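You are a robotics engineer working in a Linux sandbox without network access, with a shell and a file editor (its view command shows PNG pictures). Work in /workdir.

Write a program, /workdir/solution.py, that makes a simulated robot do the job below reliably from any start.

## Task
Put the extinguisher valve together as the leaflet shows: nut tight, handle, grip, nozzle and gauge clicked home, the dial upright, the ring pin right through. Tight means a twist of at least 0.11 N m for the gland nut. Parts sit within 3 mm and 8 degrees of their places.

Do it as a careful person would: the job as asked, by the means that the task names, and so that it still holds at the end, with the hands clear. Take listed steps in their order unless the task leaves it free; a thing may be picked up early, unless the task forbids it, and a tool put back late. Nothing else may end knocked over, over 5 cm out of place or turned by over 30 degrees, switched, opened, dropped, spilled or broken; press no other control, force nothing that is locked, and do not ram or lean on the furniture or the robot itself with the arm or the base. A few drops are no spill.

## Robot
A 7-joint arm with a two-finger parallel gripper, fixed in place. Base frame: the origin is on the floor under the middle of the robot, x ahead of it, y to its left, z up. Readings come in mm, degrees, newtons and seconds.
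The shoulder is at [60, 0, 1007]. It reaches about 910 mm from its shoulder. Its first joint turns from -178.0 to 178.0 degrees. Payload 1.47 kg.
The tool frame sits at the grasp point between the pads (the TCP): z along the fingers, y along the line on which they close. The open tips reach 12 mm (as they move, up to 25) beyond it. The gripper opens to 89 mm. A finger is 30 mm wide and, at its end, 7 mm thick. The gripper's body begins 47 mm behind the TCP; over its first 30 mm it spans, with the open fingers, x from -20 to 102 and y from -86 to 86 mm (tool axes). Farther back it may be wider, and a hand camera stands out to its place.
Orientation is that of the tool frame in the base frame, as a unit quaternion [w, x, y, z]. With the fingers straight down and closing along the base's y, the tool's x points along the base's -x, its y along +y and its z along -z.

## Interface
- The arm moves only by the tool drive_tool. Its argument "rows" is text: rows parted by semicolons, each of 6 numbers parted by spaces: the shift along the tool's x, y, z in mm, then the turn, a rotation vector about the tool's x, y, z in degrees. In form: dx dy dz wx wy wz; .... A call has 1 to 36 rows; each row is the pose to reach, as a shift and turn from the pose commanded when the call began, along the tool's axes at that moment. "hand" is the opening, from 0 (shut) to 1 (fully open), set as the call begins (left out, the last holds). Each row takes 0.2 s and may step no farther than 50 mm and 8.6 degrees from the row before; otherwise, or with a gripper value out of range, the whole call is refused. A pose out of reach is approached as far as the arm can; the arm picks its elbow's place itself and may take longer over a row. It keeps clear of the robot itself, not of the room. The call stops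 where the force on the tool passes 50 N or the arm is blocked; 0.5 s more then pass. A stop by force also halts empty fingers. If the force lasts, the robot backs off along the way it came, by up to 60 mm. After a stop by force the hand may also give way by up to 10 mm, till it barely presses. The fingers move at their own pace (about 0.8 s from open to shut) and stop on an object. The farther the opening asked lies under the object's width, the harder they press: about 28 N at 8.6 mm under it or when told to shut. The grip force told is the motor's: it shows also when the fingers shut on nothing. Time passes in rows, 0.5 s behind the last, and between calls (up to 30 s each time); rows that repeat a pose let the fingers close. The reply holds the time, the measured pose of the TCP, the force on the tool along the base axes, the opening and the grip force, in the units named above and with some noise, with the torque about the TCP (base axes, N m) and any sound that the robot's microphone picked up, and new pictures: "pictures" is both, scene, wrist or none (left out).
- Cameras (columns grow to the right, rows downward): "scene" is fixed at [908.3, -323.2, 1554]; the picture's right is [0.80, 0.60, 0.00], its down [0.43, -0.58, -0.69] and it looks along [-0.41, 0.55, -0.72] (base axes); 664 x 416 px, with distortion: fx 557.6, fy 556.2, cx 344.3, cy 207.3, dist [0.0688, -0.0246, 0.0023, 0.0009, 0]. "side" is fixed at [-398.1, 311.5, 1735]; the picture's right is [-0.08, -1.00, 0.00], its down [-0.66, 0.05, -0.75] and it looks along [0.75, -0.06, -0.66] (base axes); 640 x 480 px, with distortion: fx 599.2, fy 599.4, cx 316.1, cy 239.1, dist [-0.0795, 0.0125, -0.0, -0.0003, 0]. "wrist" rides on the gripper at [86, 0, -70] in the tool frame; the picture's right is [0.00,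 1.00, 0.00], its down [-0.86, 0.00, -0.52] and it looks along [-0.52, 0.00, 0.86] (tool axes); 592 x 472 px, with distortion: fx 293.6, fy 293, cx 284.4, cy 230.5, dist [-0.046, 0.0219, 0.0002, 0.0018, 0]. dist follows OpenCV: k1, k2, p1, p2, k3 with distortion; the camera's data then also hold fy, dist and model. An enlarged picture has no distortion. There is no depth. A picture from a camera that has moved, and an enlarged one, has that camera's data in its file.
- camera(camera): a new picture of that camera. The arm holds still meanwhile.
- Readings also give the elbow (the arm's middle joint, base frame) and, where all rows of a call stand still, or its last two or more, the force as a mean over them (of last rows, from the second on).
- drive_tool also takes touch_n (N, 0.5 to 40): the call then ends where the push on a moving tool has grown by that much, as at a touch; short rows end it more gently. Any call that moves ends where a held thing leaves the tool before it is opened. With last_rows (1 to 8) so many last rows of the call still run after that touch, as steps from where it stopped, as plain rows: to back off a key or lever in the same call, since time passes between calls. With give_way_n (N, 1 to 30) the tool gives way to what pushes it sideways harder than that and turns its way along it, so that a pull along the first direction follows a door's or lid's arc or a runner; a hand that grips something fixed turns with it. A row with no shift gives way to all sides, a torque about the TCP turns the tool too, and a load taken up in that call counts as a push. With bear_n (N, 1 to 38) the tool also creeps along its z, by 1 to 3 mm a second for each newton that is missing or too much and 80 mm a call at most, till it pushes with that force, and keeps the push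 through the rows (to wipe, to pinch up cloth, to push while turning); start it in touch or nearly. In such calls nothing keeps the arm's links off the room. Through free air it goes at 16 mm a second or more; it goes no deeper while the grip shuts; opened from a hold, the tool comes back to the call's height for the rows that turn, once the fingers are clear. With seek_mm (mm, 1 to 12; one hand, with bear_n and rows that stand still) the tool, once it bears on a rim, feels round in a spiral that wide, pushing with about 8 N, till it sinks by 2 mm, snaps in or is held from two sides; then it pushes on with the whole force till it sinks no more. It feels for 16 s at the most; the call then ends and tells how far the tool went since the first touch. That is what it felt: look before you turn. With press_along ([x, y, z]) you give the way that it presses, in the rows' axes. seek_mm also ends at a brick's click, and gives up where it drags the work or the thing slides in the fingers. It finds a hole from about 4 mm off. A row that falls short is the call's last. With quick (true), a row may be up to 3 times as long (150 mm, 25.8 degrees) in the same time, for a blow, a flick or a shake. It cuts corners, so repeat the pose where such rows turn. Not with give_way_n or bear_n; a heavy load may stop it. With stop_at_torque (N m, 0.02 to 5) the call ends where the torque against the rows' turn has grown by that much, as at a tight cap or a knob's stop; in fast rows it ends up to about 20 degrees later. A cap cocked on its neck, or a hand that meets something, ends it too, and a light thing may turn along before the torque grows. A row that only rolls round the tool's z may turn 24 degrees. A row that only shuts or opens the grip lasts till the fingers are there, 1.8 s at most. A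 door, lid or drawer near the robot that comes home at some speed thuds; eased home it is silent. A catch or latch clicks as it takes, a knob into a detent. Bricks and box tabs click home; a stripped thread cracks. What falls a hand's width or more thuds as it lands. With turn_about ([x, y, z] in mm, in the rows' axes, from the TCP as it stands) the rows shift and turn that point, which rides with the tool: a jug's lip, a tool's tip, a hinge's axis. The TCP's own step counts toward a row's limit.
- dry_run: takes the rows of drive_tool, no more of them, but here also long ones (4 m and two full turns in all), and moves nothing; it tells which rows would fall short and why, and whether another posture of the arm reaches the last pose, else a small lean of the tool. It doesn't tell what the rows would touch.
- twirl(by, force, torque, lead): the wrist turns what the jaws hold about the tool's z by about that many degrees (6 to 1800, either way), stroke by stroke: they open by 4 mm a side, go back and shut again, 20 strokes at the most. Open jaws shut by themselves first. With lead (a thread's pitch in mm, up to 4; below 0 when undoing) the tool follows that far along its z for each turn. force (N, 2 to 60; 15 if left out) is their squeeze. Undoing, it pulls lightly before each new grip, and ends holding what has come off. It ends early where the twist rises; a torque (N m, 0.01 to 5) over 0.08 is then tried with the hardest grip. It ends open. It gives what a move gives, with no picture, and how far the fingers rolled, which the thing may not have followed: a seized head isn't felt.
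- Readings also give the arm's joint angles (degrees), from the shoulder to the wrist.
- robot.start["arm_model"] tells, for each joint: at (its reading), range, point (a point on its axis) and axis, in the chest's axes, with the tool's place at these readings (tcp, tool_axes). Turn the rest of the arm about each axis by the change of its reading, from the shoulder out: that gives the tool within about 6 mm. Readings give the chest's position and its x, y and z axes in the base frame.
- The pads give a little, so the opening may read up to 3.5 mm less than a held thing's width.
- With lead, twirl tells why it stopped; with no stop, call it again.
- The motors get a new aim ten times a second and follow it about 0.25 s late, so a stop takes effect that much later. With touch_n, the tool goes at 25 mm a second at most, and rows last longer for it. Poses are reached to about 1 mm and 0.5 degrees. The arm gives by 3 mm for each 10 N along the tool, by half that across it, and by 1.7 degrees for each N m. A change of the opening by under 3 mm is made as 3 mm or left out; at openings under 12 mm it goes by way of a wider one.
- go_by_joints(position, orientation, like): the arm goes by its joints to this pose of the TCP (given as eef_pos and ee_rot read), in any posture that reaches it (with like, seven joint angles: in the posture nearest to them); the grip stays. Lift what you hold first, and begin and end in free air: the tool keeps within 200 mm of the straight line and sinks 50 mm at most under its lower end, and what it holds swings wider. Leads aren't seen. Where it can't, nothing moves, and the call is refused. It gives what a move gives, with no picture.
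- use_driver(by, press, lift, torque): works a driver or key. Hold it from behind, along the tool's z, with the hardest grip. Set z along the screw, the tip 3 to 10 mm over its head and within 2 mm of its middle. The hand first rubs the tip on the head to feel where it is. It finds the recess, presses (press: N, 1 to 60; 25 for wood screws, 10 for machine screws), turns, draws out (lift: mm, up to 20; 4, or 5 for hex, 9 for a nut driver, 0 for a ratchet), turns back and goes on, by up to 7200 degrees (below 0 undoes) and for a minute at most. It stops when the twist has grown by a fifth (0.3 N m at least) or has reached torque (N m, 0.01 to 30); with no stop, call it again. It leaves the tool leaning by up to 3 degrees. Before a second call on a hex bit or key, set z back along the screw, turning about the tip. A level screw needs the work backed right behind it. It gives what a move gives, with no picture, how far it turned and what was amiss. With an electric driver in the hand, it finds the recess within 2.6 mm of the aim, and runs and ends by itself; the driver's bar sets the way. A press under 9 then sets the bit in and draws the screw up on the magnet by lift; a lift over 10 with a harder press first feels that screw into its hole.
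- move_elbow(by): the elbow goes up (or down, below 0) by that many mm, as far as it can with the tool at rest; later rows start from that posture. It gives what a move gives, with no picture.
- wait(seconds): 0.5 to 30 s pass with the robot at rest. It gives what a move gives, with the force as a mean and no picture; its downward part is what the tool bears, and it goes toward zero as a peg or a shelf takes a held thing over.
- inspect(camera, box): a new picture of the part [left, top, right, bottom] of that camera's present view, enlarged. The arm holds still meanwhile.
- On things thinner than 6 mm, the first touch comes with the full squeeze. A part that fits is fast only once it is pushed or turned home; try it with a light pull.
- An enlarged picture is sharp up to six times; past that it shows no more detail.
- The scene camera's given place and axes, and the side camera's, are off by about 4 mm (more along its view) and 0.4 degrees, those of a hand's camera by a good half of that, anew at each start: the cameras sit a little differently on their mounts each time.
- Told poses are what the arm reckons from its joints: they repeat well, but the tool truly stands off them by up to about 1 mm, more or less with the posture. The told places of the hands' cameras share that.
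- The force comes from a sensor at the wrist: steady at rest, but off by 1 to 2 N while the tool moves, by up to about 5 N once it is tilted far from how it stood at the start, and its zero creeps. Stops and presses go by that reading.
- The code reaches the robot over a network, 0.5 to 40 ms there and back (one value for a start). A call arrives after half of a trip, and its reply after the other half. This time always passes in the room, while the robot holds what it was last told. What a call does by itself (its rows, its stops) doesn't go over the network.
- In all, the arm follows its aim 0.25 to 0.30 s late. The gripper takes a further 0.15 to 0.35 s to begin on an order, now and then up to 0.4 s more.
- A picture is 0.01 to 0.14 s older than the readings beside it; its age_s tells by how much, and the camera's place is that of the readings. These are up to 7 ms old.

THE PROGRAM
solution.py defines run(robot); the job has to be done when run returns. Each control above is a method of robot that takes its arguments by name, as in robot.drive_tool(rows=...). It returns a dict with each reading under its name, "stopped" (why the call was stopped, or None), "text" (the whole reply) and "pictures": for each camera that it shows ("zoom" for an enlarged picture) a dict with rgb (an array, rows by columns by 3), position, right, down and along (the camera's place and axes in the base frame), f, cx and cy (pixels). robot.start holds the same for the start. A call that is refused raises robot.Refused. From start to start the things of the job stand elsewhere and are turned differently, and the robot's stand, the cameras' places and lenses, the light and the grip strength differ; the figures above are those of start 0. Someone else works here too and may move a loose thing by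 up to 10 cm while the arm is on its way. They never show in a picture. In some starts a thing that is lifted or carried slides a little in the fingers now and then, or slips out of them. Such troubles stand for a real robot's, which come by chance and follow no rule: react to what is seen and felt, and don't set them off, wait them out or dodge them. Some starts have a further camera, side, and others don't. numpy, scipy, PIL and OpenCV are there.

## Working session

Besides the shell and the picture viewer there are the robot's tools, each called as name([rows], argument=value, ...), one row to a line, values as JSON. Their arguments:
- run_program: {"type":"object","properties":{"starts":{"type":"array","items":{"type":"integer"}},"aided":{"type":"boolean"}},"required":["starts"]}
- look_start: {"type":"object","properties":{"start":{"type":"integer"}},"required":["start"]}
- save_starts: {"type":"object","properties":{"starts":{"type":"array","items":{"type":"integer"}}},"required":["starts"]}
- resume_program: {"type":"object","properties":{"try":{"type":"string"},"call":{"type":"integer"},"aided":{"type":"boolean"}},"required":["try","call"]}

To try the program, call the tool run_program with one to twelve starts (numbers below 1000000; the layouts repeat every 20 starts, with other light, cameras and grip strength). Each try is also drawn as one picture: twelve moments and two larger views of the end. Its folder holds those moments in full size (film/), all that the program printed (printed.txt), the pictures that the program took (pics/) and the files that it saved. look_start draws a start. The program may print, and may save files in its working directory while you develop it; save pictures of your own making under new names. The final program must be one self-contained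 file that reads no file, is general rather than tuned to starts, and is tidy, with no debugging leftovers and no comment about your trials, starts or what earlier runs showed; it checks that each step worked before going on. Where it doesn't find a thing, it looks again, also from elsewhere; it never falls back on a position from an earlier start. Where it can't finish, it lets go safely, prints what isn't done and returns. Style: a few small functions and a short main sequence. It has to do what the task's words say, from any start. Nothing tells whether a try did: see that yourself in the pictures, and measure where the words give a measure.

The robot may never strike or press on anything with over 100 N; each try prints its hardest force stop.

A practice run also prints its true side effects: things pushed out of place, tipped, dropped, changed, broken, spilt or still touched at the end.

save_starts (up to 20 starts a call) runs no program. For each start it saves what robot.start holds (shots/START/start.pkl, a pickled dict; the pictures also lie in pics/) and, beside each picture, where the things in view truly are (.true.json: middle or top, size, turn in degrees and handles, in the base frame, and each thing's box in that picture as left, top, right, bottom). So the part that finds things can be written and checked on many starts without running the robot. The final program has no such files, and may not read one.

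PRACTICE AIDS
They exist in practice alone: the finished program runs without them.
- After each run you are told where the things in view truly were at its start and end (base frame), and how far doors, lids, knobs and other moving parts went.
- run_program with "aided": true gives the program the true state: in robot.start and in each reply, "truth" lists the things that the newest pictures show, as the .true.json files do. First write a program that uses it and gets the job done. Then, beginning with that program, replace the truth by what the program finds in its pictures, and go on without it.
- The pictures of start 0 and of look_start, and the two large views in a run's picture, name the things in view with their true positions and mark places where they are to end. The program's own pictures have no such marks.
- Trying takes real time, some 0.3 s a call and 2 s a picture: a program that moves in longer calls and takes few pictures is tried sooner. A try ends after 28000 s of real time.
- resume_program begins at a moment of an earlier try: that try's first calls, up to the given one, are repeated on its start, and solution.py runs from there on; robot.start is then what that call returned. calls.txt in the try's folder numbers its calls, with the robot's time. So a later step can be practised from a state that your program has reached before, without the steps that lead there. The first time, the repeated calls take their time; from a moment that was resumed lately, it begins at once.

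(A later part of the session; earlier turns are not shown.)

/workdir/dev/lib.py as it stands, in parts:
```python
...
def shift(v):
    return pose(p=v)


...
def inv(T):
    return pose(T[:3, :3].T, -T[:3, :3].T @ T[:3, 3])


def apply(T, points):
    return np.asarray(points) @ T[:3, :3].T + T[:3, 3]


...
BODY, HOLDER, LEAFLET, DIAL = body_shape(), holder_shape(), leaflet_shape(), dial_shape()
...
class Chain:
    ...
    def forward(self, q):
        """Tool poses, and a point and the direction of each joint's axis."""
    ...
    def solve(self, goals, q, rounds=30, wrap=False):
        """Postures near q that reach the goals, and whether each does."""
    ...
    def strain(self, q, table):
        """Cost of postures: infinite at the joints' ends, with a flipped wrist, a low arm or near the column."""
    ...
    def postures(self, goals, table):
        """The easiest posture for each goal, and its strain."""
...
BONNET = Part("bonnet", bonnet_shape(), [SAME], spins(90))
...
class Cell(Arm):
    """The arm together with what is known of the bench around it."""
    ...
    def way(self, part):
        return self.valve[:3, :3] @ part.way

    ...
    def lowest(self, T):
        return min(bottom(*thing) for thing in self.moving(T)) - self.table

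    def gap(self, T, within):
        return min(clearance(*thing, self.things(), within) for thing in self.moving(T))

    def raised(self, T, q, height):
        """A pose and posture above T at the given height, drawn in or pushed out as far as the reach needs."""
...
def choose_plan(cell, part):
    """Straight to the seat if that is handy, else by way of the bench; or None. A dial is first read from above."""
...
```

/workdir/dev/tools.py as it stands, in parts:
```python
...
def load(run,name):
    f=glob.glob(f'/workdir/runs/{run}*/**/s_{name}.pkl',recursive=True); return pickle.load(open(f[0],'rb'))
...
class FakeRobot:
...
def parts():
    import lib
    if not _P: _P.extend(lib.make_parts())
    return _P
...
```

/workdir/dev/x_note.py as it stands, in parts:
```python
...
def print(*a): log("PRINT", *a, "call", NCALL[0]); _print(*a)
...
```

```bash
cd /workdir; for s in 138 134 121 125 126 128 132; do echo "== $s"; grep -E "dial|PLAN gauge|inhand gauge|END|CRASH" runs/051_start$s/log.txt | cut -c1-120; done; grep -n -B12 -A12 "no free way" runs/051_start138/log.txt | cut -c1-190
```

```text
== 138
  dial -1.2 (1.00)  call 332
PLAN gauge rest 0 SEAT 4.1 w 30 tilts [14, 77] at [304.   0.  12.] call 332
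  inhand gauge p83 0.94 moved [ 0.   0.2 -0.3] turn [ 0.1  0.1 -0. ] err [ 0.7 -0.5  0.1] tilt 1/0
  dial -2.0 (1.00)  call 346
  dial -1.2 (1.00)  call 362
PLAN gauge rest 0 SEAT 1.7 w 30 tilts [14, 79] at [-158.   80.   12.] call 362
  inhand gauge p87 0.76 moved [ 0.2 -0.1 -0.2] turn [ 0.1 -0.1 -0. ] err [ 0.1 -0.6 -0.1] tilt 0/0
  dial -0.8 (1.00)  call 382
  dial 0.2 (1.00)  call 398
PLAN gauge rest 0 SEAT 2.1 w 30 tilts [15, 77] at [-159.   80.   12.] call 398
  inhand gauge p91 0.84 moved [-0.  -0.4 -0.4] turn [ 0.1 -0.  -0. ] err [-1.   0.2  0.3] tilt 89/90
  dial 1.2 (0.98)  call 419
  dial -0.3 (0.97) clicked call 438
  dial -0.5 (1.00) clicked call 520
END calls 521 real 712 s cpu 101 s rss 224 home 11111111
== 134
  dial 0.1 (1.00)  call 350
PLAN gauge rest 0 SEAT 5.5 w 30 tilts [15, 79] at [160.  58.  20.] call 350
  inhand gauge p81 0.87 moved [-0.6 -1.6 -0.5] turn [ 0.1 -0.1  0. ] err [0.8 0.3 1.3] tilt 90/90
  dial -8.0 (1.00)  call 372
  dial -2.8 (1.00) clicked call 399
  dial -2.9 (1.00) clicked call 577
END calls 578 real 787 s cpu 119 s rss 219 home 11111111
== 121
  dial 1.5 (1.00)  call 314
PLAN gauge rest 0 SEAT 2.2 w 30 tilts [30, 75] at [224. 105.  12.] call 314
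  inhand gauge p66 0.98 moved [ 0.3 -0.3 -0. ] turn [ 0.1 -0.1 -0. ] err [1.3 1.  1. ] tilt 90/90
  dial -0.1 (1.00)  call 335
  dial 0.2 (1.00) clicked call 360
  dial 0.1 (1.00) clicked call 443
END calls 444 real 642 s cpu 72 s rss 209 home 11111111
== 125
  dial 2.3 (1.00)  call 325
PLAN gauge rest 0 SEAT 2.5 w 30 tilts [38, 64] at [297.  56.  12.] call 325
  inhand gauge p83 0.88 moved [ 0.  -0.2 -0.4] turn [ 0.1 -0.1 -0. ] err [ 0.7 -0.8 -0. ] tilt 90/90
  dial -0.0 (1.00)  call 342
  dial 7.7 (1.00)  call 365
PLAN gauge rest 0 STOPOVER 7.4 w 30 tilts [68, 38] at [ -0. -33.  60.] call 365
  inhand gauge p87 0.92 moved [-0.4  0.  -1.3] turn [-0.2  0.3  0. ] err [ 1.  -0.4 -0. ] tilt 0/0
  dial -4.9 (1.00)  call 394
PLAN gauge rest 0 SEAT 2.3 w 30 tilts [37, 72] at [-160.   80.   12.] call 394
  inhand gauge p91 0.87 moved [ 0.1 -0.3 -0.2] turn [ 0.1 -0.1 -0. ] err [0.  0.  0.3] tilt 90/90
  dial -0.3 (0.99)  call 410
  dial -2.1 (1.00)  call 434
  dial -2.2 (1.00) clicked call 459
  dial -2.0 (1.00) clicked call 521
END calls 522 real 727 s cpu 105 s rss 219 home 11111111
== 126
  dial -0.3 (1.00)  call 285
PLAN gauge rest 0 SEAT 4.4 w 30 tilts [52, 66] at [91. 83. 12.] call 285
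  inhand gauge p66 0.84 moved [ 1.  -0.5 -0.6] turn [ 0.  0. -0.] err [-0.4  1.1  0.6] tilt 90/90
  dial 0.4 (1.00)  call 301
  dial 0.9 (1.00) clicked call 323
  dial 1.0 (1.00) clicked call 399
END calls 401 real 597 s cpu 71 s rss 207 home 11111111
== 128
  dial -0.2 (1.00)  call 467
PLAN gauge rest 0 SEAT 8.8 w 30 tilts [44, 79] at [166. 107.  12.] call 467
  inhand gauge p119 0.79 moved [ 1.2  0.  -0.5] turn [ 0.  0. -0.] err [2.2 0.2 0.3] tilt 88/90
  dial -3.1 (0.98)  call 482
  dial 0.5 (1.00) clicked call 505
  dial 0.4 (1.00) clicked call 588
END calls 590 real 856 s cpu 151 s rss 213 home 11111111
== 132
  dial 2.7 (1.00)  call 398
PLAN gauge rest 0 SEAT 2.4 w 30 tilts [37, 57] at [258. 109.  12.] call 398
  inhand gauge p81 0.94 moved [-0.6  0.1 -0.6] turn [-0.1  0.1  0. ] err [ 0.5 -0.8 -0.6] tilt 90/90
  dial 0.1 (1.00)  call 414
  dial -0.2 (1.00) clicked call 434
  dial -0.2 (1.00) clicked call 540
END calls 541 real 807 s cpu 150 s rss 218 home 11111111
390-PLAN gauge rest 0 SEAT 4.1 w 30 tilts [14, 77] at [304.   0.  12.] call 332
391-    333 [drive] t=659.3 r=534 [322.8 -70.5  98.3] w 38.9 F [-0.2  0.9  0.1] | [304.  -0.  12.] 0/-86.0   
392-    334 [drive] t=660.6 r=534 [322.7 -70.3 183.6] w 38.9 F [0.1 1.  0.1] | [304.  -0.  12.] 0/-86.0   
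393-    335 [go_by] t=662.4 r=535 [297.7  10.8 177.9] w 38.9 F [ 0.1 -0.  -0.8] | [304.  -0.  12.] 0/-86.0   
394-    336 [drive] t=666.9 r=537 [297.1   9.7  78.7] w 38.9 F [ 0.2 -0.5 -0.1] | [304.  -0.  12.] 0/-86.0   
395-    337 [picture 82]
396-  pregrasp gauge p82 0.98 moved [-0.7  0.2 -0.1] turn [ 0. -0. -0.] err [ 0.3 -0.4 -0.3] tilt 0/0
397-    338 [drive] t=668.0 r=538 [298.9   6.5  63.3] w 38.9 F [ 0.4 -0.2 -0.2] | [304.  -0.  12.] 0/-86.0   
398-    339 [drive] t=668.9 r=538 [299.    6.6  63.8] w 38.9 F [ 0.5 -0.3 -0.3] | [304.  -0.  12.] 0/-86.0   
399-    340 [drive] t=671.6 r=539 [302.5   0.4  34.4] w 38.9 F [ 0.2 -0.2 -0.4] | [304.  -0.  12.] 0/-86.0   
400-    341 [drive] t=673.0 r=540 [302.4   0.4  34.5] w 29.5 F [ 0.2 -0.3 -0.1] | [303.  -1.  13.] 1/-87.0   
401-    342 [drive] t=674.1 r=540 [303.2   0.6  60. ] w 29.5 F [ 0.2 -0.1 -0.9] | [304.  -0.  38.] 1/-87.0 tool [ 4.7  0.2 21.5]   
402:PRINT no free way was found; trying again call 342
403-    343 [drive] t=675.8 r=542 [302.8   0.8 139.8] w 29.5 F [ 0.3 -0.3 -1.2] | [304.  -0. 118.] 1/-87.0 tool [ 4.2  0.4 21.4]   
404-    344 [go_by] t=677.5 r=543 [-161.1   80.4  139.3] w 29.5 F [ 0.3 -0.  -0.4] | [-160.   79.  117.] 1/-87.0 tool [ 4.1  0.3 22. ]   
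405-    345 [drive] t=681.3 r=546 [-160.    81.1   57.4] w 29.5 F [ 0.2 -0.4 -0.5] | [-159.   80.   35.] 1/-87.0 tool [ 4.4  0.5 22. ]   
406-    346 [picture 83]
407-  inhand gauge p83 0.94 moved [ 0.   0.2 -0.3] turn [ 0.1  0.1 -0. ] err [ 0.7 -0.5  0.1] tilt 1/0
408-  dial -2.0 (1.00)  call 346
409-    347 [drive] t=682.4 r=547 [-160.1   81.1   55.1] w 29.5 F [-0.  -0.1 -0.6] | [-159.   80.   33.] 1/-85.0 tool [ 4.2  0.4 21.7]   
410-    348 [drive] t=683.3 r=548 [-160.1   81.2   55.2] w 29.5 F [ 0.1 -0.2 -0.5] | [-159.   80.   33.] 1/-85.0 tool [ 4.2  0.4 21.9]   
411-    349 [drive] t=685.8 r=549 [-159.9   81.1   34.7] w 29.5 F [ 0.1 -0.2 -0.4] | [-159.   80.   13.] 1/-85.0 tool [ 4.2  0.3 21.3]  stopped in row 9: the force on the tool changed by as 
412-    350 [drive] t=686.8 r=550 [-159.9   81.1   34.7] w 29.5 F [ 0.1 -0.4 -0.3] | [-159.   80.   13.] 1/-85.0 tool [ 4.2  0.3 21.3]  stopped in row 2: the force on the tool changed by as 
413-    351 [drive] t=687.9 r=550 [-159.9   81.1   34.7] w 38.4 F [ 0.2 -0.4 -0.6] | [-159.   80.   12.] 0/-85.0   
414-    352 [drive] t=689.2 r=551 [-166.7   89.5   73.7] w 38.4 F [ 0.2 -0.4 -0.2] | [-159.   80.   12.] 0/-85.0   
```

```bash
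cd /workdir; sed -n 430,450p runs/051_start138/log.txt | cut -c1-250; echo; grep -n -A26 "inhand gauge p83" runs/051_start125/log.txt | cut -c1-200; grep -n -B8 -A3 "out of reach" runs/051_start132/log.txt | cut -c1-200
```

```text
    365 [go_by] t=712.9 r=562 [-152.1   88.1  177. ] w 39.1 F [-0.1 -0.2 -0.3] | [-159.   80.   12.] 0/-85.0   
    366 [drive] t=717.4 r=564 [-152.1   87.7   77.8] w 39.1 F [ 0.1  0.3 -0.1] | [-159.   80.   12.] 0/-85.0   
    367 [picture 86]
  pregrasp gauge p86 0.97 moved [-0.5  0.6 -0. ] turn [ 0. -0. -0.] err [ 0.2 -1.  -0.3] tilt 0/0
    368 [drive] t=718.7 r=565 [-154.5   85.7   63.3] w 39.1 F [ 0.   0.2 -0. ] | [-159.   80.   12.] 0/-85.0   
    369 [drive] t=721.4 r=566 [-160.4   80.    34.2] w 39.1 F [ 0.3 -0.  -0.3] | [-159.   80.   12.] 0/-85.0   
    370 [drive] t=722.5 r=567 [-160.3   80.    34.2] w 30.0 F [ 0.2  0.  -0.1] | [-160.   80.   13.] 0/-85.0   
    371 [drive] t=723.6 r=568 [-160.3   80.5   59.4] w 30.0 F [ 0.2  0.1 -0.4] | [-160.   81.   37.] 0/-85.0 tool [ 6.6  0.1 21.4]   
    372 [drive] t=725.6 r=569 [-160.6   79.5  234.1] w 30.0 F [ 0.   0.2 -0.9] | [-160.   80.  212.] 0/-85.0 tool [ 6.7  0.3 21.1]   
    373 [go_by] t=727.4 r=570 [ -88.6 -103.5  236.9] w 30.0 F [ 0.2  0.9 -0.4] | [-99. -92. 221.] 44/-79.0 tool [ 6.   0.  21.5]   
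  REFUSED 373 go_by_joints was refused: it found no way there; nothing moved from q [-48.9 -17.1  -6.9 137.4  36.1  87.1 -30.1] {'position': array([ 272.24, -161.45,  998.89]), 'orientation': array([-0.3 ,  0.73, -0.23,  0.56]), 'like': array([-89.68
    374 [drive] t=728.6 r=571 [ -87.9 -120.6  238.6] w 30.0 F [-0.1  1.1 -0.4] | [ -97. -107.  225.] 52/-77.0 tool [ 5.9  0.8 20.5]   
    375 [drive] t=729.7 r=572 [ -88.9 -134.2  240.6] w 30.0 F [-0.3  1.3 -0.8] | [ -97. -118.  229.] 60/-76.0 tool [ 5.9  1.  20.8]   
    376 [drive] t=730.6 r=573 [ -87.9 -144.8  242.9] w 30.0 F [-0.1  1.4 -0.2] | [ -95. -126.  234.] 68/-77.0 tool [ 5.5  0.6 21.3]   
    377 [drive] t=731.5 r=573 [ -85.5 -153.   245.3] w 30.0 F [-0.4  1.7 -0.1] | [ -90. -132.  239.] 75/-79.0 tool [ 5.9  0.9 21.6]   
    378 [drive] t=732.2 r=574 [ -85.4 -152.8  245.1] w 30.0 F [-0.5  1.6 -0.2] | [ -90. -132.  239.] 75/-79.0 tool [ 5.9  0.7 21.3]   [('out of reach, approached as far as the arm can', "row 1 (row 1: the arm would meet the robot's body; short by 4.0
PRINT the hand was held up on its way; trying again call 378
    379 [drive] t=733.4 r=575 [ -85.4 -152.8  245.1] w 30.0 F [-0.6  1.6 -0.2] | [ -90. -132.  239.] 75/-79.0 tool [ 5.9  0.7 21.3]   
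    380 [go_by] t=735.3 r=576 [-159.8   79.1  234.2] w 30.0 F [ 0.6  0.3 -1. ] | [-160.   79.  212.] 0/-25.0 tool [ 5.7  0.1 21.5]   
    381 [drive] t=743.0 r=581 [-158.5   77.2   56.1] w 30.0 F [ 0.   0.3 -0.4] | [-159.   78.   34.] 0/-26.0 tool [ 6.6  0.  21.1]   
    382 [picture 87]

401:  inhand gauge p83 0.88 moved [ 0.  -0.2 -0.4] turn [ 0.1 -0.1 -0. ] err [ 0.7 -0.8 -0. ] tilt 90/90
402-  dial -0.0 (1.00)  call 342
403-  host  p83 0.00 moved [-0.4 -0.1  0.1] turn [ 0. -0.  0.]
404-    343 [drive] t=668.3 r=550 [  3.5 -72.3  64.2] w 30.0 F [-0.1  0.8 -0.5] | [  1. -49.  61.] 90/-45.0 tool [-11.1  -0.9  21. ]   
405-    344 [drive] t=669.3 r=550 [  3.4 -72.5  64. ] w 30.0 F [-0.1  1.  -0.8] | [  1. -48.  61.] 90/-45.0 tool [-11.4  -0.5  21.8]   
406-    345 [drive] t=671.4 r=552 [  3.  -56.9  63.6] w 30.0 F [-0.5  0.4 -0. ] | [ -0. -33.  61.] 90/-45.0 tool [-11.1  -0.   21.1]  stopped in row 8: the force on the tool changed by as much a 
407-  left 1.0  call 345
408-    346 [drive] t=672.6 r=552 [  3.  -56.9  63.5] w 30.0 F [-1.4 -5.3  2.3] | [ -0. -33.  61.] 90/-45.0 tool [-11.1   0.1  21.1]   
409-    347 [drive] t=673.7 r=553 [  3.  -56.9  63.6] w 30.0 F [-1.1 -9.5  2.1] | [ -0. -33.  61.] 90/-45.0 tool [-11.    0.1  21.1]   
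410-    348 [drive] t=674.8 r=554 [  3.  -56.8  63.7] w 30.0 F [ -0.7 -13.4   1.7] | [ -0. -33.  61.] 90/-45.0 tool [-11.   0.  21.]   
411-    349 [drive] t=676.0 r=555 [  3.  -56.7  63.7] w 30.0 F [ -0.6 -18.2   3.3] | [ -0. -33.  61.] 90/-45.0 tool [-10.9   0.1  21. ]   
412-    350 [drive] t=677.1 r=555 [  3.  -56.6  63.8] w 30.0 F [ -1.  -23.    3.5] | [ -0. -33.  61.] 90/-45.0 tool [-10.9   0.   20.9]   
413-    351 [drive] t=678.2 r=556 [  2.6 -54.   63.8] w 30.0 F [ -0.4 -21.9   0.8] | [ -0. -33.  61.] 90/-45.0 tool [-9.5 -0.2 18.7]   
414-    352 [drive] t=679.4 r=557 [  2.4 -52.3  63.7] w 30.0 F [ -0.4 -23.7   1.3] | [ -0. -33.  61.] 90/-45.0 tool [-8.6 -0.3 17.2]   
415-    353 [drive] t=680.1 r=557 [  2.7 -52.7  64.3] w 30.0 F [ 0.   0.1 -1.9] | [ -0. -33.  61.] 90/-45.0 tool [-8.4 -0.4 17.9]   
416-  pressed -3.1  call 353
417-    354 [drive] t=681.4 r=558 [  2.7 -52.6  64.4] w 39.2 F [ 0.   0.8 -0.4] | [ -0. -33.  61.] 90/-45.0   
418-    355 [drive] t=682.7 r=559 [ 20.2 -84.1  83.1] w 39.2 F [ 0.   1.  -0.5] | [ -0. -33.  61.] 90/-45.0   
419-    356 [drive] t=684.2 r=559 [ 20.1 -83.7 191.7] w 39.2 F [ 0.   1.1 -0.2] | [ -0. -33.  61.] 90/-45.0   
420-    357 [go_by] t=687.3 r=561 [ -80.8 -157.9  124.8] w 39.2 F [-0.6  0.8 -0.4] | [ -0. -33.  61.] 90/-45.0   
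421-    358 [go_by] t=690.3 r=562 [-66.4 -78.1 187.5] w 39.2 F [-0.3  0.7 -0.2] | [ -0. -33.  61.] 90/-45.0   
422-    359 [drive] t=691.2 r=562 [-65.5 -78.9 146.3] w 39.2 F [ 0.1  0.7 -0.1] | [ -0. -33.  61.] 90/-45.0   
423-    360 [drive] t=692.6 r=563 [-65.7 -78.9 146.1] w 88.8 F [ 0.3  0.7 -0.1] | [ -0. -33.  61.] 90/-45.0   
424-    361 [picture 84]
425-    362 [drive] t=694.1 r=564 [-66.1 -78.9 243.4] w 88.8 F [ 0.1  0.6 -0.5] | [ -0. -33.  61.] 90/-45.0   
426-    363 [go_by] t=699.6 r=566 [ 44.8 -87.  217.3] w 88.8 F [-0.1  1.  -0.3] | [ -0. -33.  61.] 90/-45.0   
427-    364 [drive] t=700.7 r=567 [ 45.2 -86.4 155. ] w 88.8 F [ 0.   1.  -0.2] | [ -0. -33.  61.] 90/-45.0   
285-    247 [drive] t=567.5 r=460 [-194.6   25.4  131.9] w 54.8 F [-0.2  0.2 -0. ] | [-209.   -5.   18.] 90/143.0   
286-    248 [go_by] t=570.4 r=461 [-207.   -17.6  164.7] w 54.8 F [-0.4  0.1  0.1] | [-209.   -5.   18.] 90/143.0   
287-    249 [drive] t=571.9 r=461 [-206.9  -17.5  164.7] w 88.7 F [-0.3  0.1  0.1] | [-209.   -5.   18.] 90/143.0   
288-    250 [picture 54]
289-    251 [go_by] t=577.4 r=464 [-105.4  -18.7  163.7] w 88.7 F [-0.3  0.1 -0.2] | [-209.   -5.   18.] 90/143.0   
290-    252 [picture 55]
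291-PLAN handle rest 0 STOPOVER 5.5 w 45.7 tilts [41, 48] at [-211.   -6.   19.] call 252
292-    253 [drive] t=584.4 r=473 [-105.6  -18.8  163.8] w 54.8 F [-0.3  0.2 -0.3] | [-209.   -5.   18.] 90/143.0   
293:PRINT the way to a hold is out of reach; trying again call 253
294-    254 [drive] t=585.8 r=473 [-105.6  -18.8  163.8] w 54.8 F [-0.3  0.2 -0.3] | [-209.   -5.   18.] 90/143.0   
295-CHECKPOINT handle 254
296-    255 [go_by] t=591.2 r=476 [-256.3  -53.1  164. ] w 54.8 F [-0.5  0.2 -0.2] | [-209.   -5.   18.] 90/143.0   
```

```bash
cd /workdir; for d in runs/03[1568]_start* runs/043_start64 runs/051_start*; do awk -v d=$d '/PLAN gauge/{on=1} /PLAN nozzle/{on=0} on&&/  left|  pressed|tips at|  dial/{o=o " |" $1 " " $2 " " ($3=="clicked"?"C":"") ($1=="tips"?$3:"")} on&&/snap/{o=o " SNAP@" prevF} on&&/\[drive\]/{match($0,/F \[[^]]*\]/); split(substr($0,RSTART+3,RLENGTH-4),a," "); prevF=a[2]} END{print d, o}' $d/log.txt; done | sed 's/runs.//' | cut -c1-230
```

```text
031_start10  |left 5.9  |left 1.1  |pressed -2.3  |tips at 1.6 SNAP@-28.
031_start11  |left 6.8  |left 1.2  SNAP@-21.2 |pressed -0.6 C
031_start4  |left 7.5  |left 1.8  SNAP@-23.9 |pressed -1.2 C
031_start6  |left 7.1  |left 1.4  |pressed -3.6  |tips at 0.9 SNAP@-31.8
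031_start8  |left 6.0  |left 0.3  SNAP@-27.1 |pressed -1.8 C
031_start9  |left 4.9  |left -0.4  SNAP@-24.2 |pressed -2.4 C
035_start0 
035_start16  |left 7.6  |left 1.4  |pressed -4.4  |tips at 0.5 SNAP@-29.
035_start17 
035_start2  |left 0.6  |pressed -3.8  |tips at -0.3 SNAP@-25.8
035_start3  |left 8.1  |left 1.7  SNAP@-24.4 |pressed 0.5 C
035_start5  |left 6.9  |left 1.6  |pressed -4.4  |tips at 1.0 SNAP@-28.9
036_start41  |left 1.8  SNAP@-16.8 |pressed 0.6 C
036_start47  |left 6.5  |left 1.1  |pressed -3.8  |tips at 0.3 SNAP@-32.8
036_start52  |left 7.4  |left 1.5  SNAP@-15.4 |pressed 0.4 C
036_start53  |left 1.6  SNAP@-18.9 |pressed 0.3 C
036_start54  |left 1.7  SNAP@-22.3 |pressed 0.5 C
036_start58  |left 7.3  |left 0.9  SNAP@-23.3 |pressed -1.4 C
038_start64  |left 7.9  |left 1.7  SNAP@-29.7 |pressed -3.6 C
043_start64  |left 7.6  |left 1.2  SNAP@-29.4 |pressed -5.0 C |left 7.0  |left 1.8  |pressed -3.8  |tips at 0.8 SNAP@-28.6
051_start121  |dial -0.1  |left 7.8  |left 2.1  SNAP@-14.9 |pressed 0.7 C |dial 0.2 
051_start125  |dial -0.0  |left 1.0  |pressed -3.1  |dial 7.7  |dial -4.9  |dial -0.3  |left 1.5  |pressed -3.8  |dial -2.1  |tips at 1.8 SNAP@-33.7 |dial -2.2 
051_start126  |dial 0.4  |left 6.4  |left 0.6  SNAP@-18.4 |pressed -0.7 C |dial 0.9 
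051_start128  |dial -3.1  |left 8.6  |left 1.7  SNAP@-20. |pressed 0.1 C |dial 0.5 
051_start132  |dial 0.1  |left 1.1  SNAP@-20.2 |pressed -0.3 C |dial -0.2 
051_start134  |dial -8.0  |left 7.9  |left 1.0  SNAP@-25.2 |pressed -3.4 C |dial -2.8 
051_start138  |dial -2.0  |dial -1.2  |dial -0.8  |dial 0.2  |dial 1.2  |left 8.4  |left 2.2  SNAP@-13.5 |pressed 0.9 C |dial -0.3 
```

```bash
cd /workdir; ls runs/051_start138/c_*; sed -n 450,500p runs/051_start138/log.txt | grep -A14 "PLAN gauge" | cut -c1-150 | head -3;  grep -n -A14 "^    40[6-9] \[" runs/051_start138/log.txt | cut -c1-160 | tail -22; grep -n "REFUSED" runs/051_start*/log.txt runs/03[1568]_start*/log.txt | cut -c1-330
```

```text
runs/051_start138/c_112.pkl
runs/051_start138/c_125.pkl
runs/051_start138/c_191.pkl
runs/051_start138/c_204.pkl
runs/051_start138/c_227.pkl
runs/051_start138/c_262.pkl
runs/051_start138/c_296.pkl
runs/051_start138/c_326.pkl
runs/051_start138/c_353.pkl
runs/051_start138/c_389.pkl
runs/051_start138/c_438.pkl
runs/051_start138/c_481.pkl
runs/051_start138/c_53.pkl
runs/051_start138/c_83.pkl
PLAN gauge rest 0 SEAT 2.1 w 30 tilts [15, 77] at [-159.   80.   12.] call 398
    399 [drive] t=770.5 r=598 [-108.1   63.2  112.5] w 38.4 F [-0.1  0.8 -0.1] | [-160.   79.   12.] 0/-25.0   
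    400 [drive] t=771.7 r=598 [-107.8   63.   184.1] w 38.4 F [-0.1  0.4 -0. ] | [-160.   79.   12.] 0/-25.0   
480:    406 [drive] t=785.3 r=604 [-159.1   79.4   35.3] w 38.4 F [ 0.1  0.2 -0. ] | [-160.   79.   12.] 0/-25.0   
481:    407 [drive] t=786.4 r=605 [-159.1   79.4   35.4] w 29.5 F [0.1 0.2 0. ] | [-159.   79.   13.] 0/-25.0   
482:    408 [drive] t=787.5 r=606 [-159.5   79.2   60.2] w 29.5 F [-0.3 -0.4 -0.5] | [-160.   79.   37.] 0/-25.0 tool [ 6.1 -0.3 22.4]   
483:    409 [drive] t=789.4 r=608 [-160.3   79.3  235.1] w 29.5 F [ 0.3 -0.  -1.1] | [-160.   79.  212.] 0/-25.0 tool [ 5.5  0.4 22.4]   
484-    410 [go_by] t=791.0 r=609 [-117.4  -71.4  215.9] w 29.5 F [-0.1  0.9 -0.3] | [-131.  -63.  200.] 47/-47.0 tool [ 4.7  0.1 22.1]   
485-  REFUSED 410 go_by_joints was refused: it found no way there; nothing moved from q [-46.5 -15.2   2.1 136.9  34.4  81.2 -69.1] {'position': array([ 311.02,
486-    411 [drive] t=791.9 r=610 [-114.1  -81.9  218.4] w 29.5 F [0.  0.9 0.2] | [-128.  -70.  205.] 55/-51.0 tool [ 5.  -0.4 22.2]   
487-    412 [drive] t=792.9 r=611 [-106.4  -88.8  222.7] w 29.5 F [-0.1  1.2 -0.3] | [-119.  -73.  212.] 62/-57.0 tool [ 5.6 -0.1 22.2]   
488-    413 [drive] t=794.0 r=611 [-96.  -96.2 228.6] w 29.5 F [-0.4  1.4 -0.5] | [-106.  -78.  220.] 69/-64.0 tool [ 5.1  0.2 22. ]   
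489-    414 [drive] t=795.2 r=612 [ -80.8 -103.9  233.6] w 29.5 F [ 0.   0.6 -0.1] | [-88. -83. 228.] 77/-72.0 tool [ 5.5  0.1 22.1]   
490-    415 [drive] t=796.5 r=613 [ -63.  -113.9  238.5] w 29.5 F [-0.3  1.2 -0.2] | [-67. -92. 235.] 83/-80.0 tool [ 4.7  0.1 21.9]   
491-    416 [drive] t=798.5 r=615 [ -42.9 -127.9  242.1] w 29.5 F [ 0.1  1.1 -0.2] | [ -43. -105.  241.] 90/-90.0 tool [ 4.9  0.1 22.2]   
492-    417 [drive] t=806.9 r=621 [ -0.2 -72.1  58.9] w 29.5 F [-0.3  1.2 -0.4] | [ -1. -49.  59.] 90/-90.0 tool [ 5.6 -1.  22. ]   
493-    418 [drive] t=807.8 r=622 [ -0.3 -72.3  59. ] w 29.5 F [-0.2  1.1 -0.3] | [ -1. -49.  59.] 89/-90.0 tool [ 5.7 -0.9 22.2]   
494-    419 [picture 91]
495-  inhand gauge p91 0.84 moved [-0.  -0.4 -0.4] turn [ 0.1 -0.  -0. ] err [-1.   0.2  0.3] tilt 89/90
496-  dial 1.2 (0.98)  call 419
497-  host  p91 0.00 moved [ 0.7 -0.3  0. ] turn [-0. -0.  0.]
runs/051_start121/log.txt:335:  REFUSED 285 go_by_joints was refused: it found no way there; nothing moved from q [  18.6   40.8  -12.6   42.    -7.7   91.2 -124.9] {'position': array([ 596.18,  169.62, 1055.78]), 'orientation': array([-0.35,  0.73,  0.55,  0.21]), 'like': array([  2.  ,  16.75,  -3.22,  91.61,  49.11,  83.67, -
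runs/051_start121/log.txt:384:  REFUSED 325 go_by_joints was refused: it found no way there; nothing moved from q [  1.3  57.3  12.2  38.4   5.1  58.8 -32.1] {'position': array([649.36, 128.33, 989.85]), 'orientation': array([-0.33,  0.82, -0.45, -0.15]), 'like': array([-7.08, 22.31,  6.38, 92.76, 43.69, 68.64, 38.71])}
runs/051_start134/log.txt:423:  REFUSED 363 go_by_joints was refused: it found no way there; nothing moved from q [ 13.    3.6   2.6 115.   61.   77.  -46.3] {'position': array([359.19, 193.77, 949.12]), 'orientation': array([-0.5 ,  0.77,  0.07,  0.4 ]), 'like': array([  7.29, -39.28,   4.22, 178.94, 120.93,  55.74, -97.92])}
runs/051_start138/log.txt:440:  REFUSED 373 go_by_joints was refused: it found no way there; nothing moved from q [-48.9 -17.1  -6.9 137.4  36.1  87.1 -30.1] {'position': array([ 272.24, -161.45,  998.89]), 'orientation': array([-0.3 ,  0.73, -0.23,  0.56]), 'like': array([-89.68, -42.67,  -9.54, 172.96,  65.67,  92.17, -85.81])
runs/051_start138/log.txt:485:  REFUSED 410 go_by_joints was refused: it found no way there; nothing moved from q [-46.5 -15.2   2.1 136.9  34.4  81.2 -69.1] {'position': array([ 311.02, -192.45,  992.88]), 'orientation': array([-0.21,  0.77, -0.16,  0.59]), 'like': array([ -81.72,  -37.68,   -2.45,  170.04,   78.35,   81.35, -1
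runs/031_start11/log.txt:150:  REFUSED 130 go_by_joints was refused: it found no way there; nothing moved from q [ 54.6 -20.2  10.1 142.6  -7.   76.3 134.5] {'position': array([  76.88,  307.12, 1021.56]), 'orientation': array([-0.07,  0.92, -0.11,  0.38]), 'like': array([104.02, -26.53,  11.84, 140.44, -37.07,  85.  , 137.49])}
runs/035_start0/log.txt:169:  REFUSED 152 go_by_joints was refused: it found no way there; nothing moved from q [   5.7   58.4   22.4   48.2  -40.    42.4 -146.2] {'position': array([741.34, 122.81, 897.43]), 'orientation': array([-0.03,  0.64,  0.76,  0.11]), 'like': array([ -4.53,  44.78,  18.53,  68.09,  -2.68,  61.51, -90.89
runs/035_start0/log.txt:339:  REFUSED 302 go_by_joints was refused: it found no way there; nothing moved from q [  -5.8   13.7    7.2  128.9   89.7   49.  -135.3] {'position': array([612.47, 268.76, 901.93]), 'orientation': array([ 0.21, -0.59,  0.77,  0.16]), 'like': array([ 23.99,  21.62,  -4.72, 106.18,  41.17,  41.77,  95.88
runs/035_start16/log.txt:166:  REFUSED 148 go_by_joints was refused: it found no way there; nothing moved from q [ 87.3  11.    6.7 115.3 -36.1  67.6 -65.5] {'position': array([-26.62, 543.86, 932.5 ]), 'orientation': array([-0.46,  0.73, -0.43,  0.26]), 'like': array([ 116.23,   20.54,    4.58,  112.54,  -71.24,   73.48, -138.0
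runs/035_start16/log.txt:221:  REFUSED 197 go_by_joints was refused: it found no way there; nothing moved from q [ 84.7  10.5   9.2 112.1   5.5  53.7 121.8] {'position': array([-83.15, 513.61, 925.36]), 'orientation': array([-0.13,  0.84,  0.22,  0.48]), 'like': array([128.31,  21.52,  -1.42, 110.09, -61.85,  75.5 , 129.97])}
runs/035_start16/log.txt:400:  REFUSED 352 go_by_joints was refused: it found no way there; nothing moved from q [102.8  33.4   4.   78.9 -46.7  91.2 -88.1] {'position': array([ -58.38,  581.16, 1045.  ]), 'orientation': array([-0.57,  0.65, -0.22,  0.45]), 'like': array([ 124.2 ,   28.15,    3.12,  101.86,  -90.67,   96.35, -15
runs/035_start16/log.txt:426:  REFUSED 373 go_by_joints was refused: it found no way there; nothing moved from q [ 80.5  -0.9  19.1 133.1  13.1  73.9 -87.1] {'position': array([-84.38, 393.94, 935.32]), 'orientation': array([ 0.4 , -0.1 ,  0.91,  0.04]), 'like': array([124.26,   9.15,   7.77, 118.37, -41.49,  83.99, -43.33])}
runs/035_start16/log.txt:526:  REFUSED 455 go_by_joints was refused: it found no way there; nothing moved from q [  67.8   -7.1    2.6  121.6    0.5   65.5 -151.1] {'position': array([-36.89, 444.5 , 988.24]), 'orientation': array([ 0.19, -0.46,  0.78, -0.38]), 'like': array([ 107.93,   32.64,   12.23,   75.59,  -29.9 ,  117.85,
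runs/035_start16/log.txt:641:  REFUSED 555 go_by_joints was refused: it found no way there; nothing moved from q [ 83.1  49.2 -14.9  44.7  -5.7  87.3 -99.7] {'position': array([ 179.48,  566.27, 1009.29]), 'orientation': array([-0.09,  0.85,  0.52, -0.02]), 'like': array([ 83.6 ,  16.1 , -10.42,  91.46,  13.04,  68.27,   6.45])}
runs/035_start17/log.txt:571:  REFUSED 505 go_by_joints was refused: it found no way there; nothing moved from q [ 66.6  22.6 -12.3 105.5 -11.1  96.5  10.9] {'position': array([304.22, 301.08, 939.95]), 'orientation': array([-0.5 , -0.37,  0.58, -0.52]), 'like': array([ 79.59,  62.46, -26.03,  63.76, -20.09, 143.07, 154.97])}
runs/035_start17/log.txt:760:  REFUSED 664 go_by_joints was refused: it found no way there; nothing moved from q [ 40.6  -1.5  15.2 134.    0.7  47.2 133.9] {'position': array([ 72.1 , 296.84, 979.55]), 'orientation': array([ 0.02,  0.85, -0.04,  0.52]), 'like': array([ 90.07,  -9.35,  33.03, 137.88, -41.57,  95.25, 140.22])}
runs/035_start2/log.txt:435:  REFUSED 384 go_by_joints was refused: it found no way there; nothing moved from q [ 68.8  44.8 -25.1  70.6 -23.7 104.4 129.9] {'position': array([460.32, 368.08, 947.67]), 'orientation': array([ 0.23, -0.22,  0.84, -0.44]), 'like': array([  66.62,   29.7 ,   -3.74,   93.2 ,  -51.43,   88.13, -129.04
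runs/035_start3/log.txt:46:  REFUSED 45 go_by_joints was refused: it found no way there; nothing moved from q [ -21.2  -13.2   -7.2  129.3   43.2   79.6 -134.3] {'position': array([ 218.11, -198.33, 1024.38]), 'orientation': array([-0.06,  0.83,  0.41,  0.38]), 'like': array([ -71.41,  -34.8 ,  -13.7 ,  145.21,   32.29,   91.29,
runs/035_start3/log.txt:115:  REFUSED 107 go_by_joints was refused: it found no way there; nothing moved from q [ -20.6  -13.1   -7.9  129.3   43.3   79.5 -134.5] {'position': array([ 218.11, -198.33, 1024.38]), 'orientation': array([-0.06,  0.83,  0.41,  0.38]), 'like': array([ -71.41,  -34.8 ,  -13.7 ,  145.21,   32.29,   91.2
runs/035_start3/log.txt:473:  REFUSED 418 go_by_joints was refused: it found no way there; nothing moved from q [ -20.7  -13.4   -7.8  129.5   43.4   79.4 -134.4] {'position': array([ 218.11, -198.33, 1024.38]), 'orientation': array([-0.06,  0.83,  0.41,  0.38]), 'like': array([ -71.41,  -34.8 ,  -13.7 ,  145.21,   32.29,   91.2
runs/035_start3/log.txt:614:  REFUSED 539 go_by_joints was refused: it found no way there; nothing moved from q [ -22.   -13.4   -6.8  129.6   43.4   79.5 -134.6] {'position': array([ 218.11, -198.33, 1024.38]), 'orientation': array([-0.06,  0.83,  0.41,  0.38]), 'like': array([ -71.41,  -34.8 ,  -13.7 ,  145.21,   32.29,   91.2
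runs/035_start3/log.txt:979:  REFUSED 860 go_by_joints was refused: it found no way there; nothing moved from q [ -33.8   36.5   21.6   95.1   28.6   95.1 -140.6] {'position': array([504.72,  33.53, 888.45]), 'orientation': array([-0.13,  0.84, -0.48, -0.22]), 'like': array([ -7.55,  14.13,   0.43, 113.43,  24.34,  73.02,  41.44
runs/035_start3/log.txt:1022:  REFUSED 898 go_by_joints was refused: it found no way there; nothing moved from q [-31.3  -4.5  -5.  120.8  28.2 103.2 -34.7] {'position': array([ 301.87, -108.77, 1000.62]), 'orientation': array([-0.45,  0.78, -0.22,  0.38]), 'like': array([-73.42, -36.69,  -6.71, 164.36,  58.91,  93.7 , -66.21])}
runs/036_start41/log.txt:325:  REFUSED 277 go_by_joints was refused: it found no way there; nothing moved from q [  18.8   40.2  -12.9   42.9   -8.1   90.1 -124.7] {'position': array([ 593.81,  166.59, 1052.68]), 'orientation': array([-0.35,  0.74,  0.54,  0.2 ]), 'like': array([  2.11,  15.86,  -3.4 ,  93.04,  48.71,  82.72, -8
runs/036_start47/log.txt:316:  REFUSED 266 go_by_joints was refused: it found no way there; nothing moved from q [ 57.6 -24.7   6.3 142.1  -3.9  69.9 117.2] {'position': array([ 107.86,  284.27, 1019.84]), 'orientation': array([-0.05,  0.91, -0.17,  0.38]), 'like': array([ 98.47, -29.35,  12.47, 142.59, -35.38,  86.73, 138.17])}
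runs/036_start53/log.txt:427:  REFUSED 368 go_by_joints was refused: it found no way there; nothing moved from q [ 25.6  38.2 -13.9  47.   -6.   87.3  52.9] {'position': array([ 569.62,  225.38, 1066.13]), 'orientation': array([ 0.22, -0.57,  0.71,  0.36]), 'like': array([11.61, 11.68, -7.  , 97.95, 52.48, 79.17, 92.43])}
runs/036_start53/log.txt:476:  REFUSED 409 go_by_joints was refused: it found no way there; nothing moved from q [ -6.5  45.8   0.   50.1  43.7  69.9 102.9] {'position': array([ 392.46,  299.72, 1051.56]), 'orientation': array([ 0.19,  0.8 ,  0.46, -0.33]), 'like': array([ 48.67,  36.19,  -1.26,  55.84, -10.9 , 131.5 , -16.62])}
runs/036_start54/log.txt:521:  REFUSED 452 go_by_joints was refused: it found no way there; nothing moved from q [ 12.3   2.4   3.6 117.4  62.2  75.1 -45.1] {'position': array([360.08, 193.56, 949.06]), 'orientation': array([-0.49,  0.77,  0.06,  0.41]), 'like': array([  7.57, -39.24,   4.46, 179.1 , 122.48,  55.56, -98.7 ])}
runs/036_start58/log.txt:389:  REFUSED 329 go_by_joints was refused: it found no way there; nothing moved from q [-47.7 -21.8  -9.9 144.5  40.4  79.7  -3.7] {'position': array([ 271.69, -161.05,  998.75]), 'orientation': array([-0.3 ,  0.73, -0.23,  0.56]), 'like': array([-89.91, -42.44,  -9.55, 172.9 ,  65.47,  92.38, -86.03])}
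```

```bash
cd /workdir; cat > dev/t45.py <<'EOF'
"""t45.py: ways from the gauge to its seat in 051/138"""
from tools import *
import lib
from lib import *
lib.note=lambda *a:None
def state(path,i):
    I=pickle.load(open(path,'rb')); r=FakeRobot(i); r.start=dict(I['start'],pictures=r.start['pictures']); cell=Cell(r)
    for k in "valve wood outline mount".split(): setattr(cell,k,I[k])
    cell.fixtures=list(zip((BODY,LEAFLET,HOLDER),I['fixtures'])); cell.strangers=[(BONNET.shape,T) for T in I['strangers']]
    for p,(p.pose,_,p.home,p.placed,pl) in zip(cell.parts,I['parts']): pass
    return cell
if __name__=='__main__':
  for c in (326,353,389):
    cell=state('/workdir/runs/051_start138/c_%d.pkl'%c,18); p=cell.parts[6]; pl=choose_plan(cell,p)
    cell.held,cell.in_hand=p,inv(pl.grasp); cell.reading=dict(cell.reading,gripper_width=30)
    A=shift(25*Z)@pl.poses[0]@pl.grasp; qa=cell.chain.solve([A],pl.postures[0])[0][0]
    B=shift(-17*cell.way(p))@pl.poses[1]@pl.grasp; qb=cell.chain.solve([B],pl.postures[1])[0][0]
    print(c,qa.round(),qb.round())
    H=(60,105,150,200,260,340)
    E=[cell.raised(B,qb,h) for h in H]
    for h,e in zip(H,E): print('  end',h,e and (apply(inv(cell.valve),e[0][:3,3]).round(),e[1].round(),cell.chain.strain(e[1][None],cell.table)))
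    for h in H[1:]:
        s=cell.raised(A,qa,h); o=''
        for e in E:
            if not(s and e): o+='     -    '; continue
            poses=cell.chain.forward(np.linspace(s[1],e[1],37))[0]
            o+=' %4d/%3d%s'%(min(cell.lowest(U) for U in poses),min(cell.gap(U,30) for U in poses),'*' if min(cell.gap(U,30) for U in poses)>max(3,min(cell.gap(s[0],30),cell.gap(e[0],30))-8) else ' ')
        print('  start',h,o)
EOF
dev/py dev/t45.py
```

```text
326 [-54.  48.   5.  72. -22.  62. -75.] [-70.  14.   3. 162. 120.  75. 152.]
  end 60 (array([-19., -95., 103.]), array([-72.,  -2.,   2., 171., 115.,  72., 160.]), array([inf]))
  end 105 None
  end 150 None
  end 200 None
  end 260 None
  end 340 None
  start 105    51/-10      -         -         -         -         -    
  start 150    59/ -7      -         -         -         -         -    
  start 200    59/ -9      -         -         -         -         -    
  start 260    59/ -6      -         -         -         -         -    
  start 340    59/ -5      -         -         -         -         -    
353 [-12.  21.  -0. 116.   9.  57.  23.] [ -77.   22.    4.  150.   94.   77. -127.]
  end 60 (array([-19., -94., 109.]), array([ -79.,    7.,    2.,  159.,   89.,   79., -120.]), array([1.66]))
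  end 105 (array([ -44., -126.,  154.]), array([ -83.,   -9.,   -2.,  167.,   81.,   82., -111.]), array([inf]))
  end 150 (array([ -44., -126.,  199.]), array([ -83.,  -22.,   -2.,  168.,   79.,   84., -100.]), array([inf]))
  end 200 (array([ -74., -166.,  249.]), array([-90., -43., -10., 173.,  66.,  92., -86.]), array([inf]))
  end 260 (array([ -74., -166.,  309.]), array([-89., -52., -10., 169.,  66.,  96., -73.]), array([inf]))
  end 340 (array([-117., -222.,  389.]), array([-96., -65., -21., 162.,  56., 111., -57.]), array([inf]))
  start 105    56/-16    84/ -9   103/ -2   104/  2   104/  8   104/  9 
  start 150    59/ -9   103/  6   136/ 14   149/ 18   149/ 27*  149/ 30*
  start 200    59/ -3   104/ 20   149/ 30*  198/ 30*  199/ 30*  199/ 30*
  start 260    59/ -6   104/ 24*  149/ 30*  199/ 30*  259/ 30*  259/ 30*
  start 340    59/ -3   104/ 30*  149/ 30*  199/ 30*  259/ 30*  339/ 30*
389 [ -7.  21.   0. 116.  -8.  57. -22.] [ -77.   22.    4.  150.   94.   77. -127.]
  end 60 (array([-19., -94., 109.]), array([ -79.,    7.,    2.,  159.,   89.,   79., -120.]), array([1.66]))
  end 105 (array([ -44., -126.,  154.]), array([ -83.,   -9.,   -2.,  167.,   81.,   82., -111.]), array([inf]))
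  end 150 (array([ -44., -126.,  199.]), array([ -83.,  -22.,   -2.,  168.,   79.,   84., -100.]), array([inf]))
  end 200 (array([ -74., -166.,  249.]), array([-90., -43., -10., 173.,  66.,  92., -86.]), array([inf]))
  end 260 (array([ -74., -166.,  309.]), array([-89., -52., -10., 169.,  66.,  96., -73.]), array([inf]))
  end 340 (array([-117., -222.,  389.]), array([-96., -65., -21., 162.,  56., 111., -57.]), array([inf]))
  start 105    52/-23    74/-15    95/-10   104/ -1   104/  2   104/  8 
  start 150    59/-15    99/ -3   125/ 12   149/ 14   149/ 26*  149/ 30*
  start 200    59/-11   104/ 14   149/ 30*  186/ 30*  199/ 30*  199/ 30*
  start 260    59/ -6   104/ 28*  149/ 30*  199/ 30*  253/ 30*  259/ 30*
  start 340    59/ -4   104/ 30*  149/ 30*  199/ 30*  259/ 30*  339/ 30*
```

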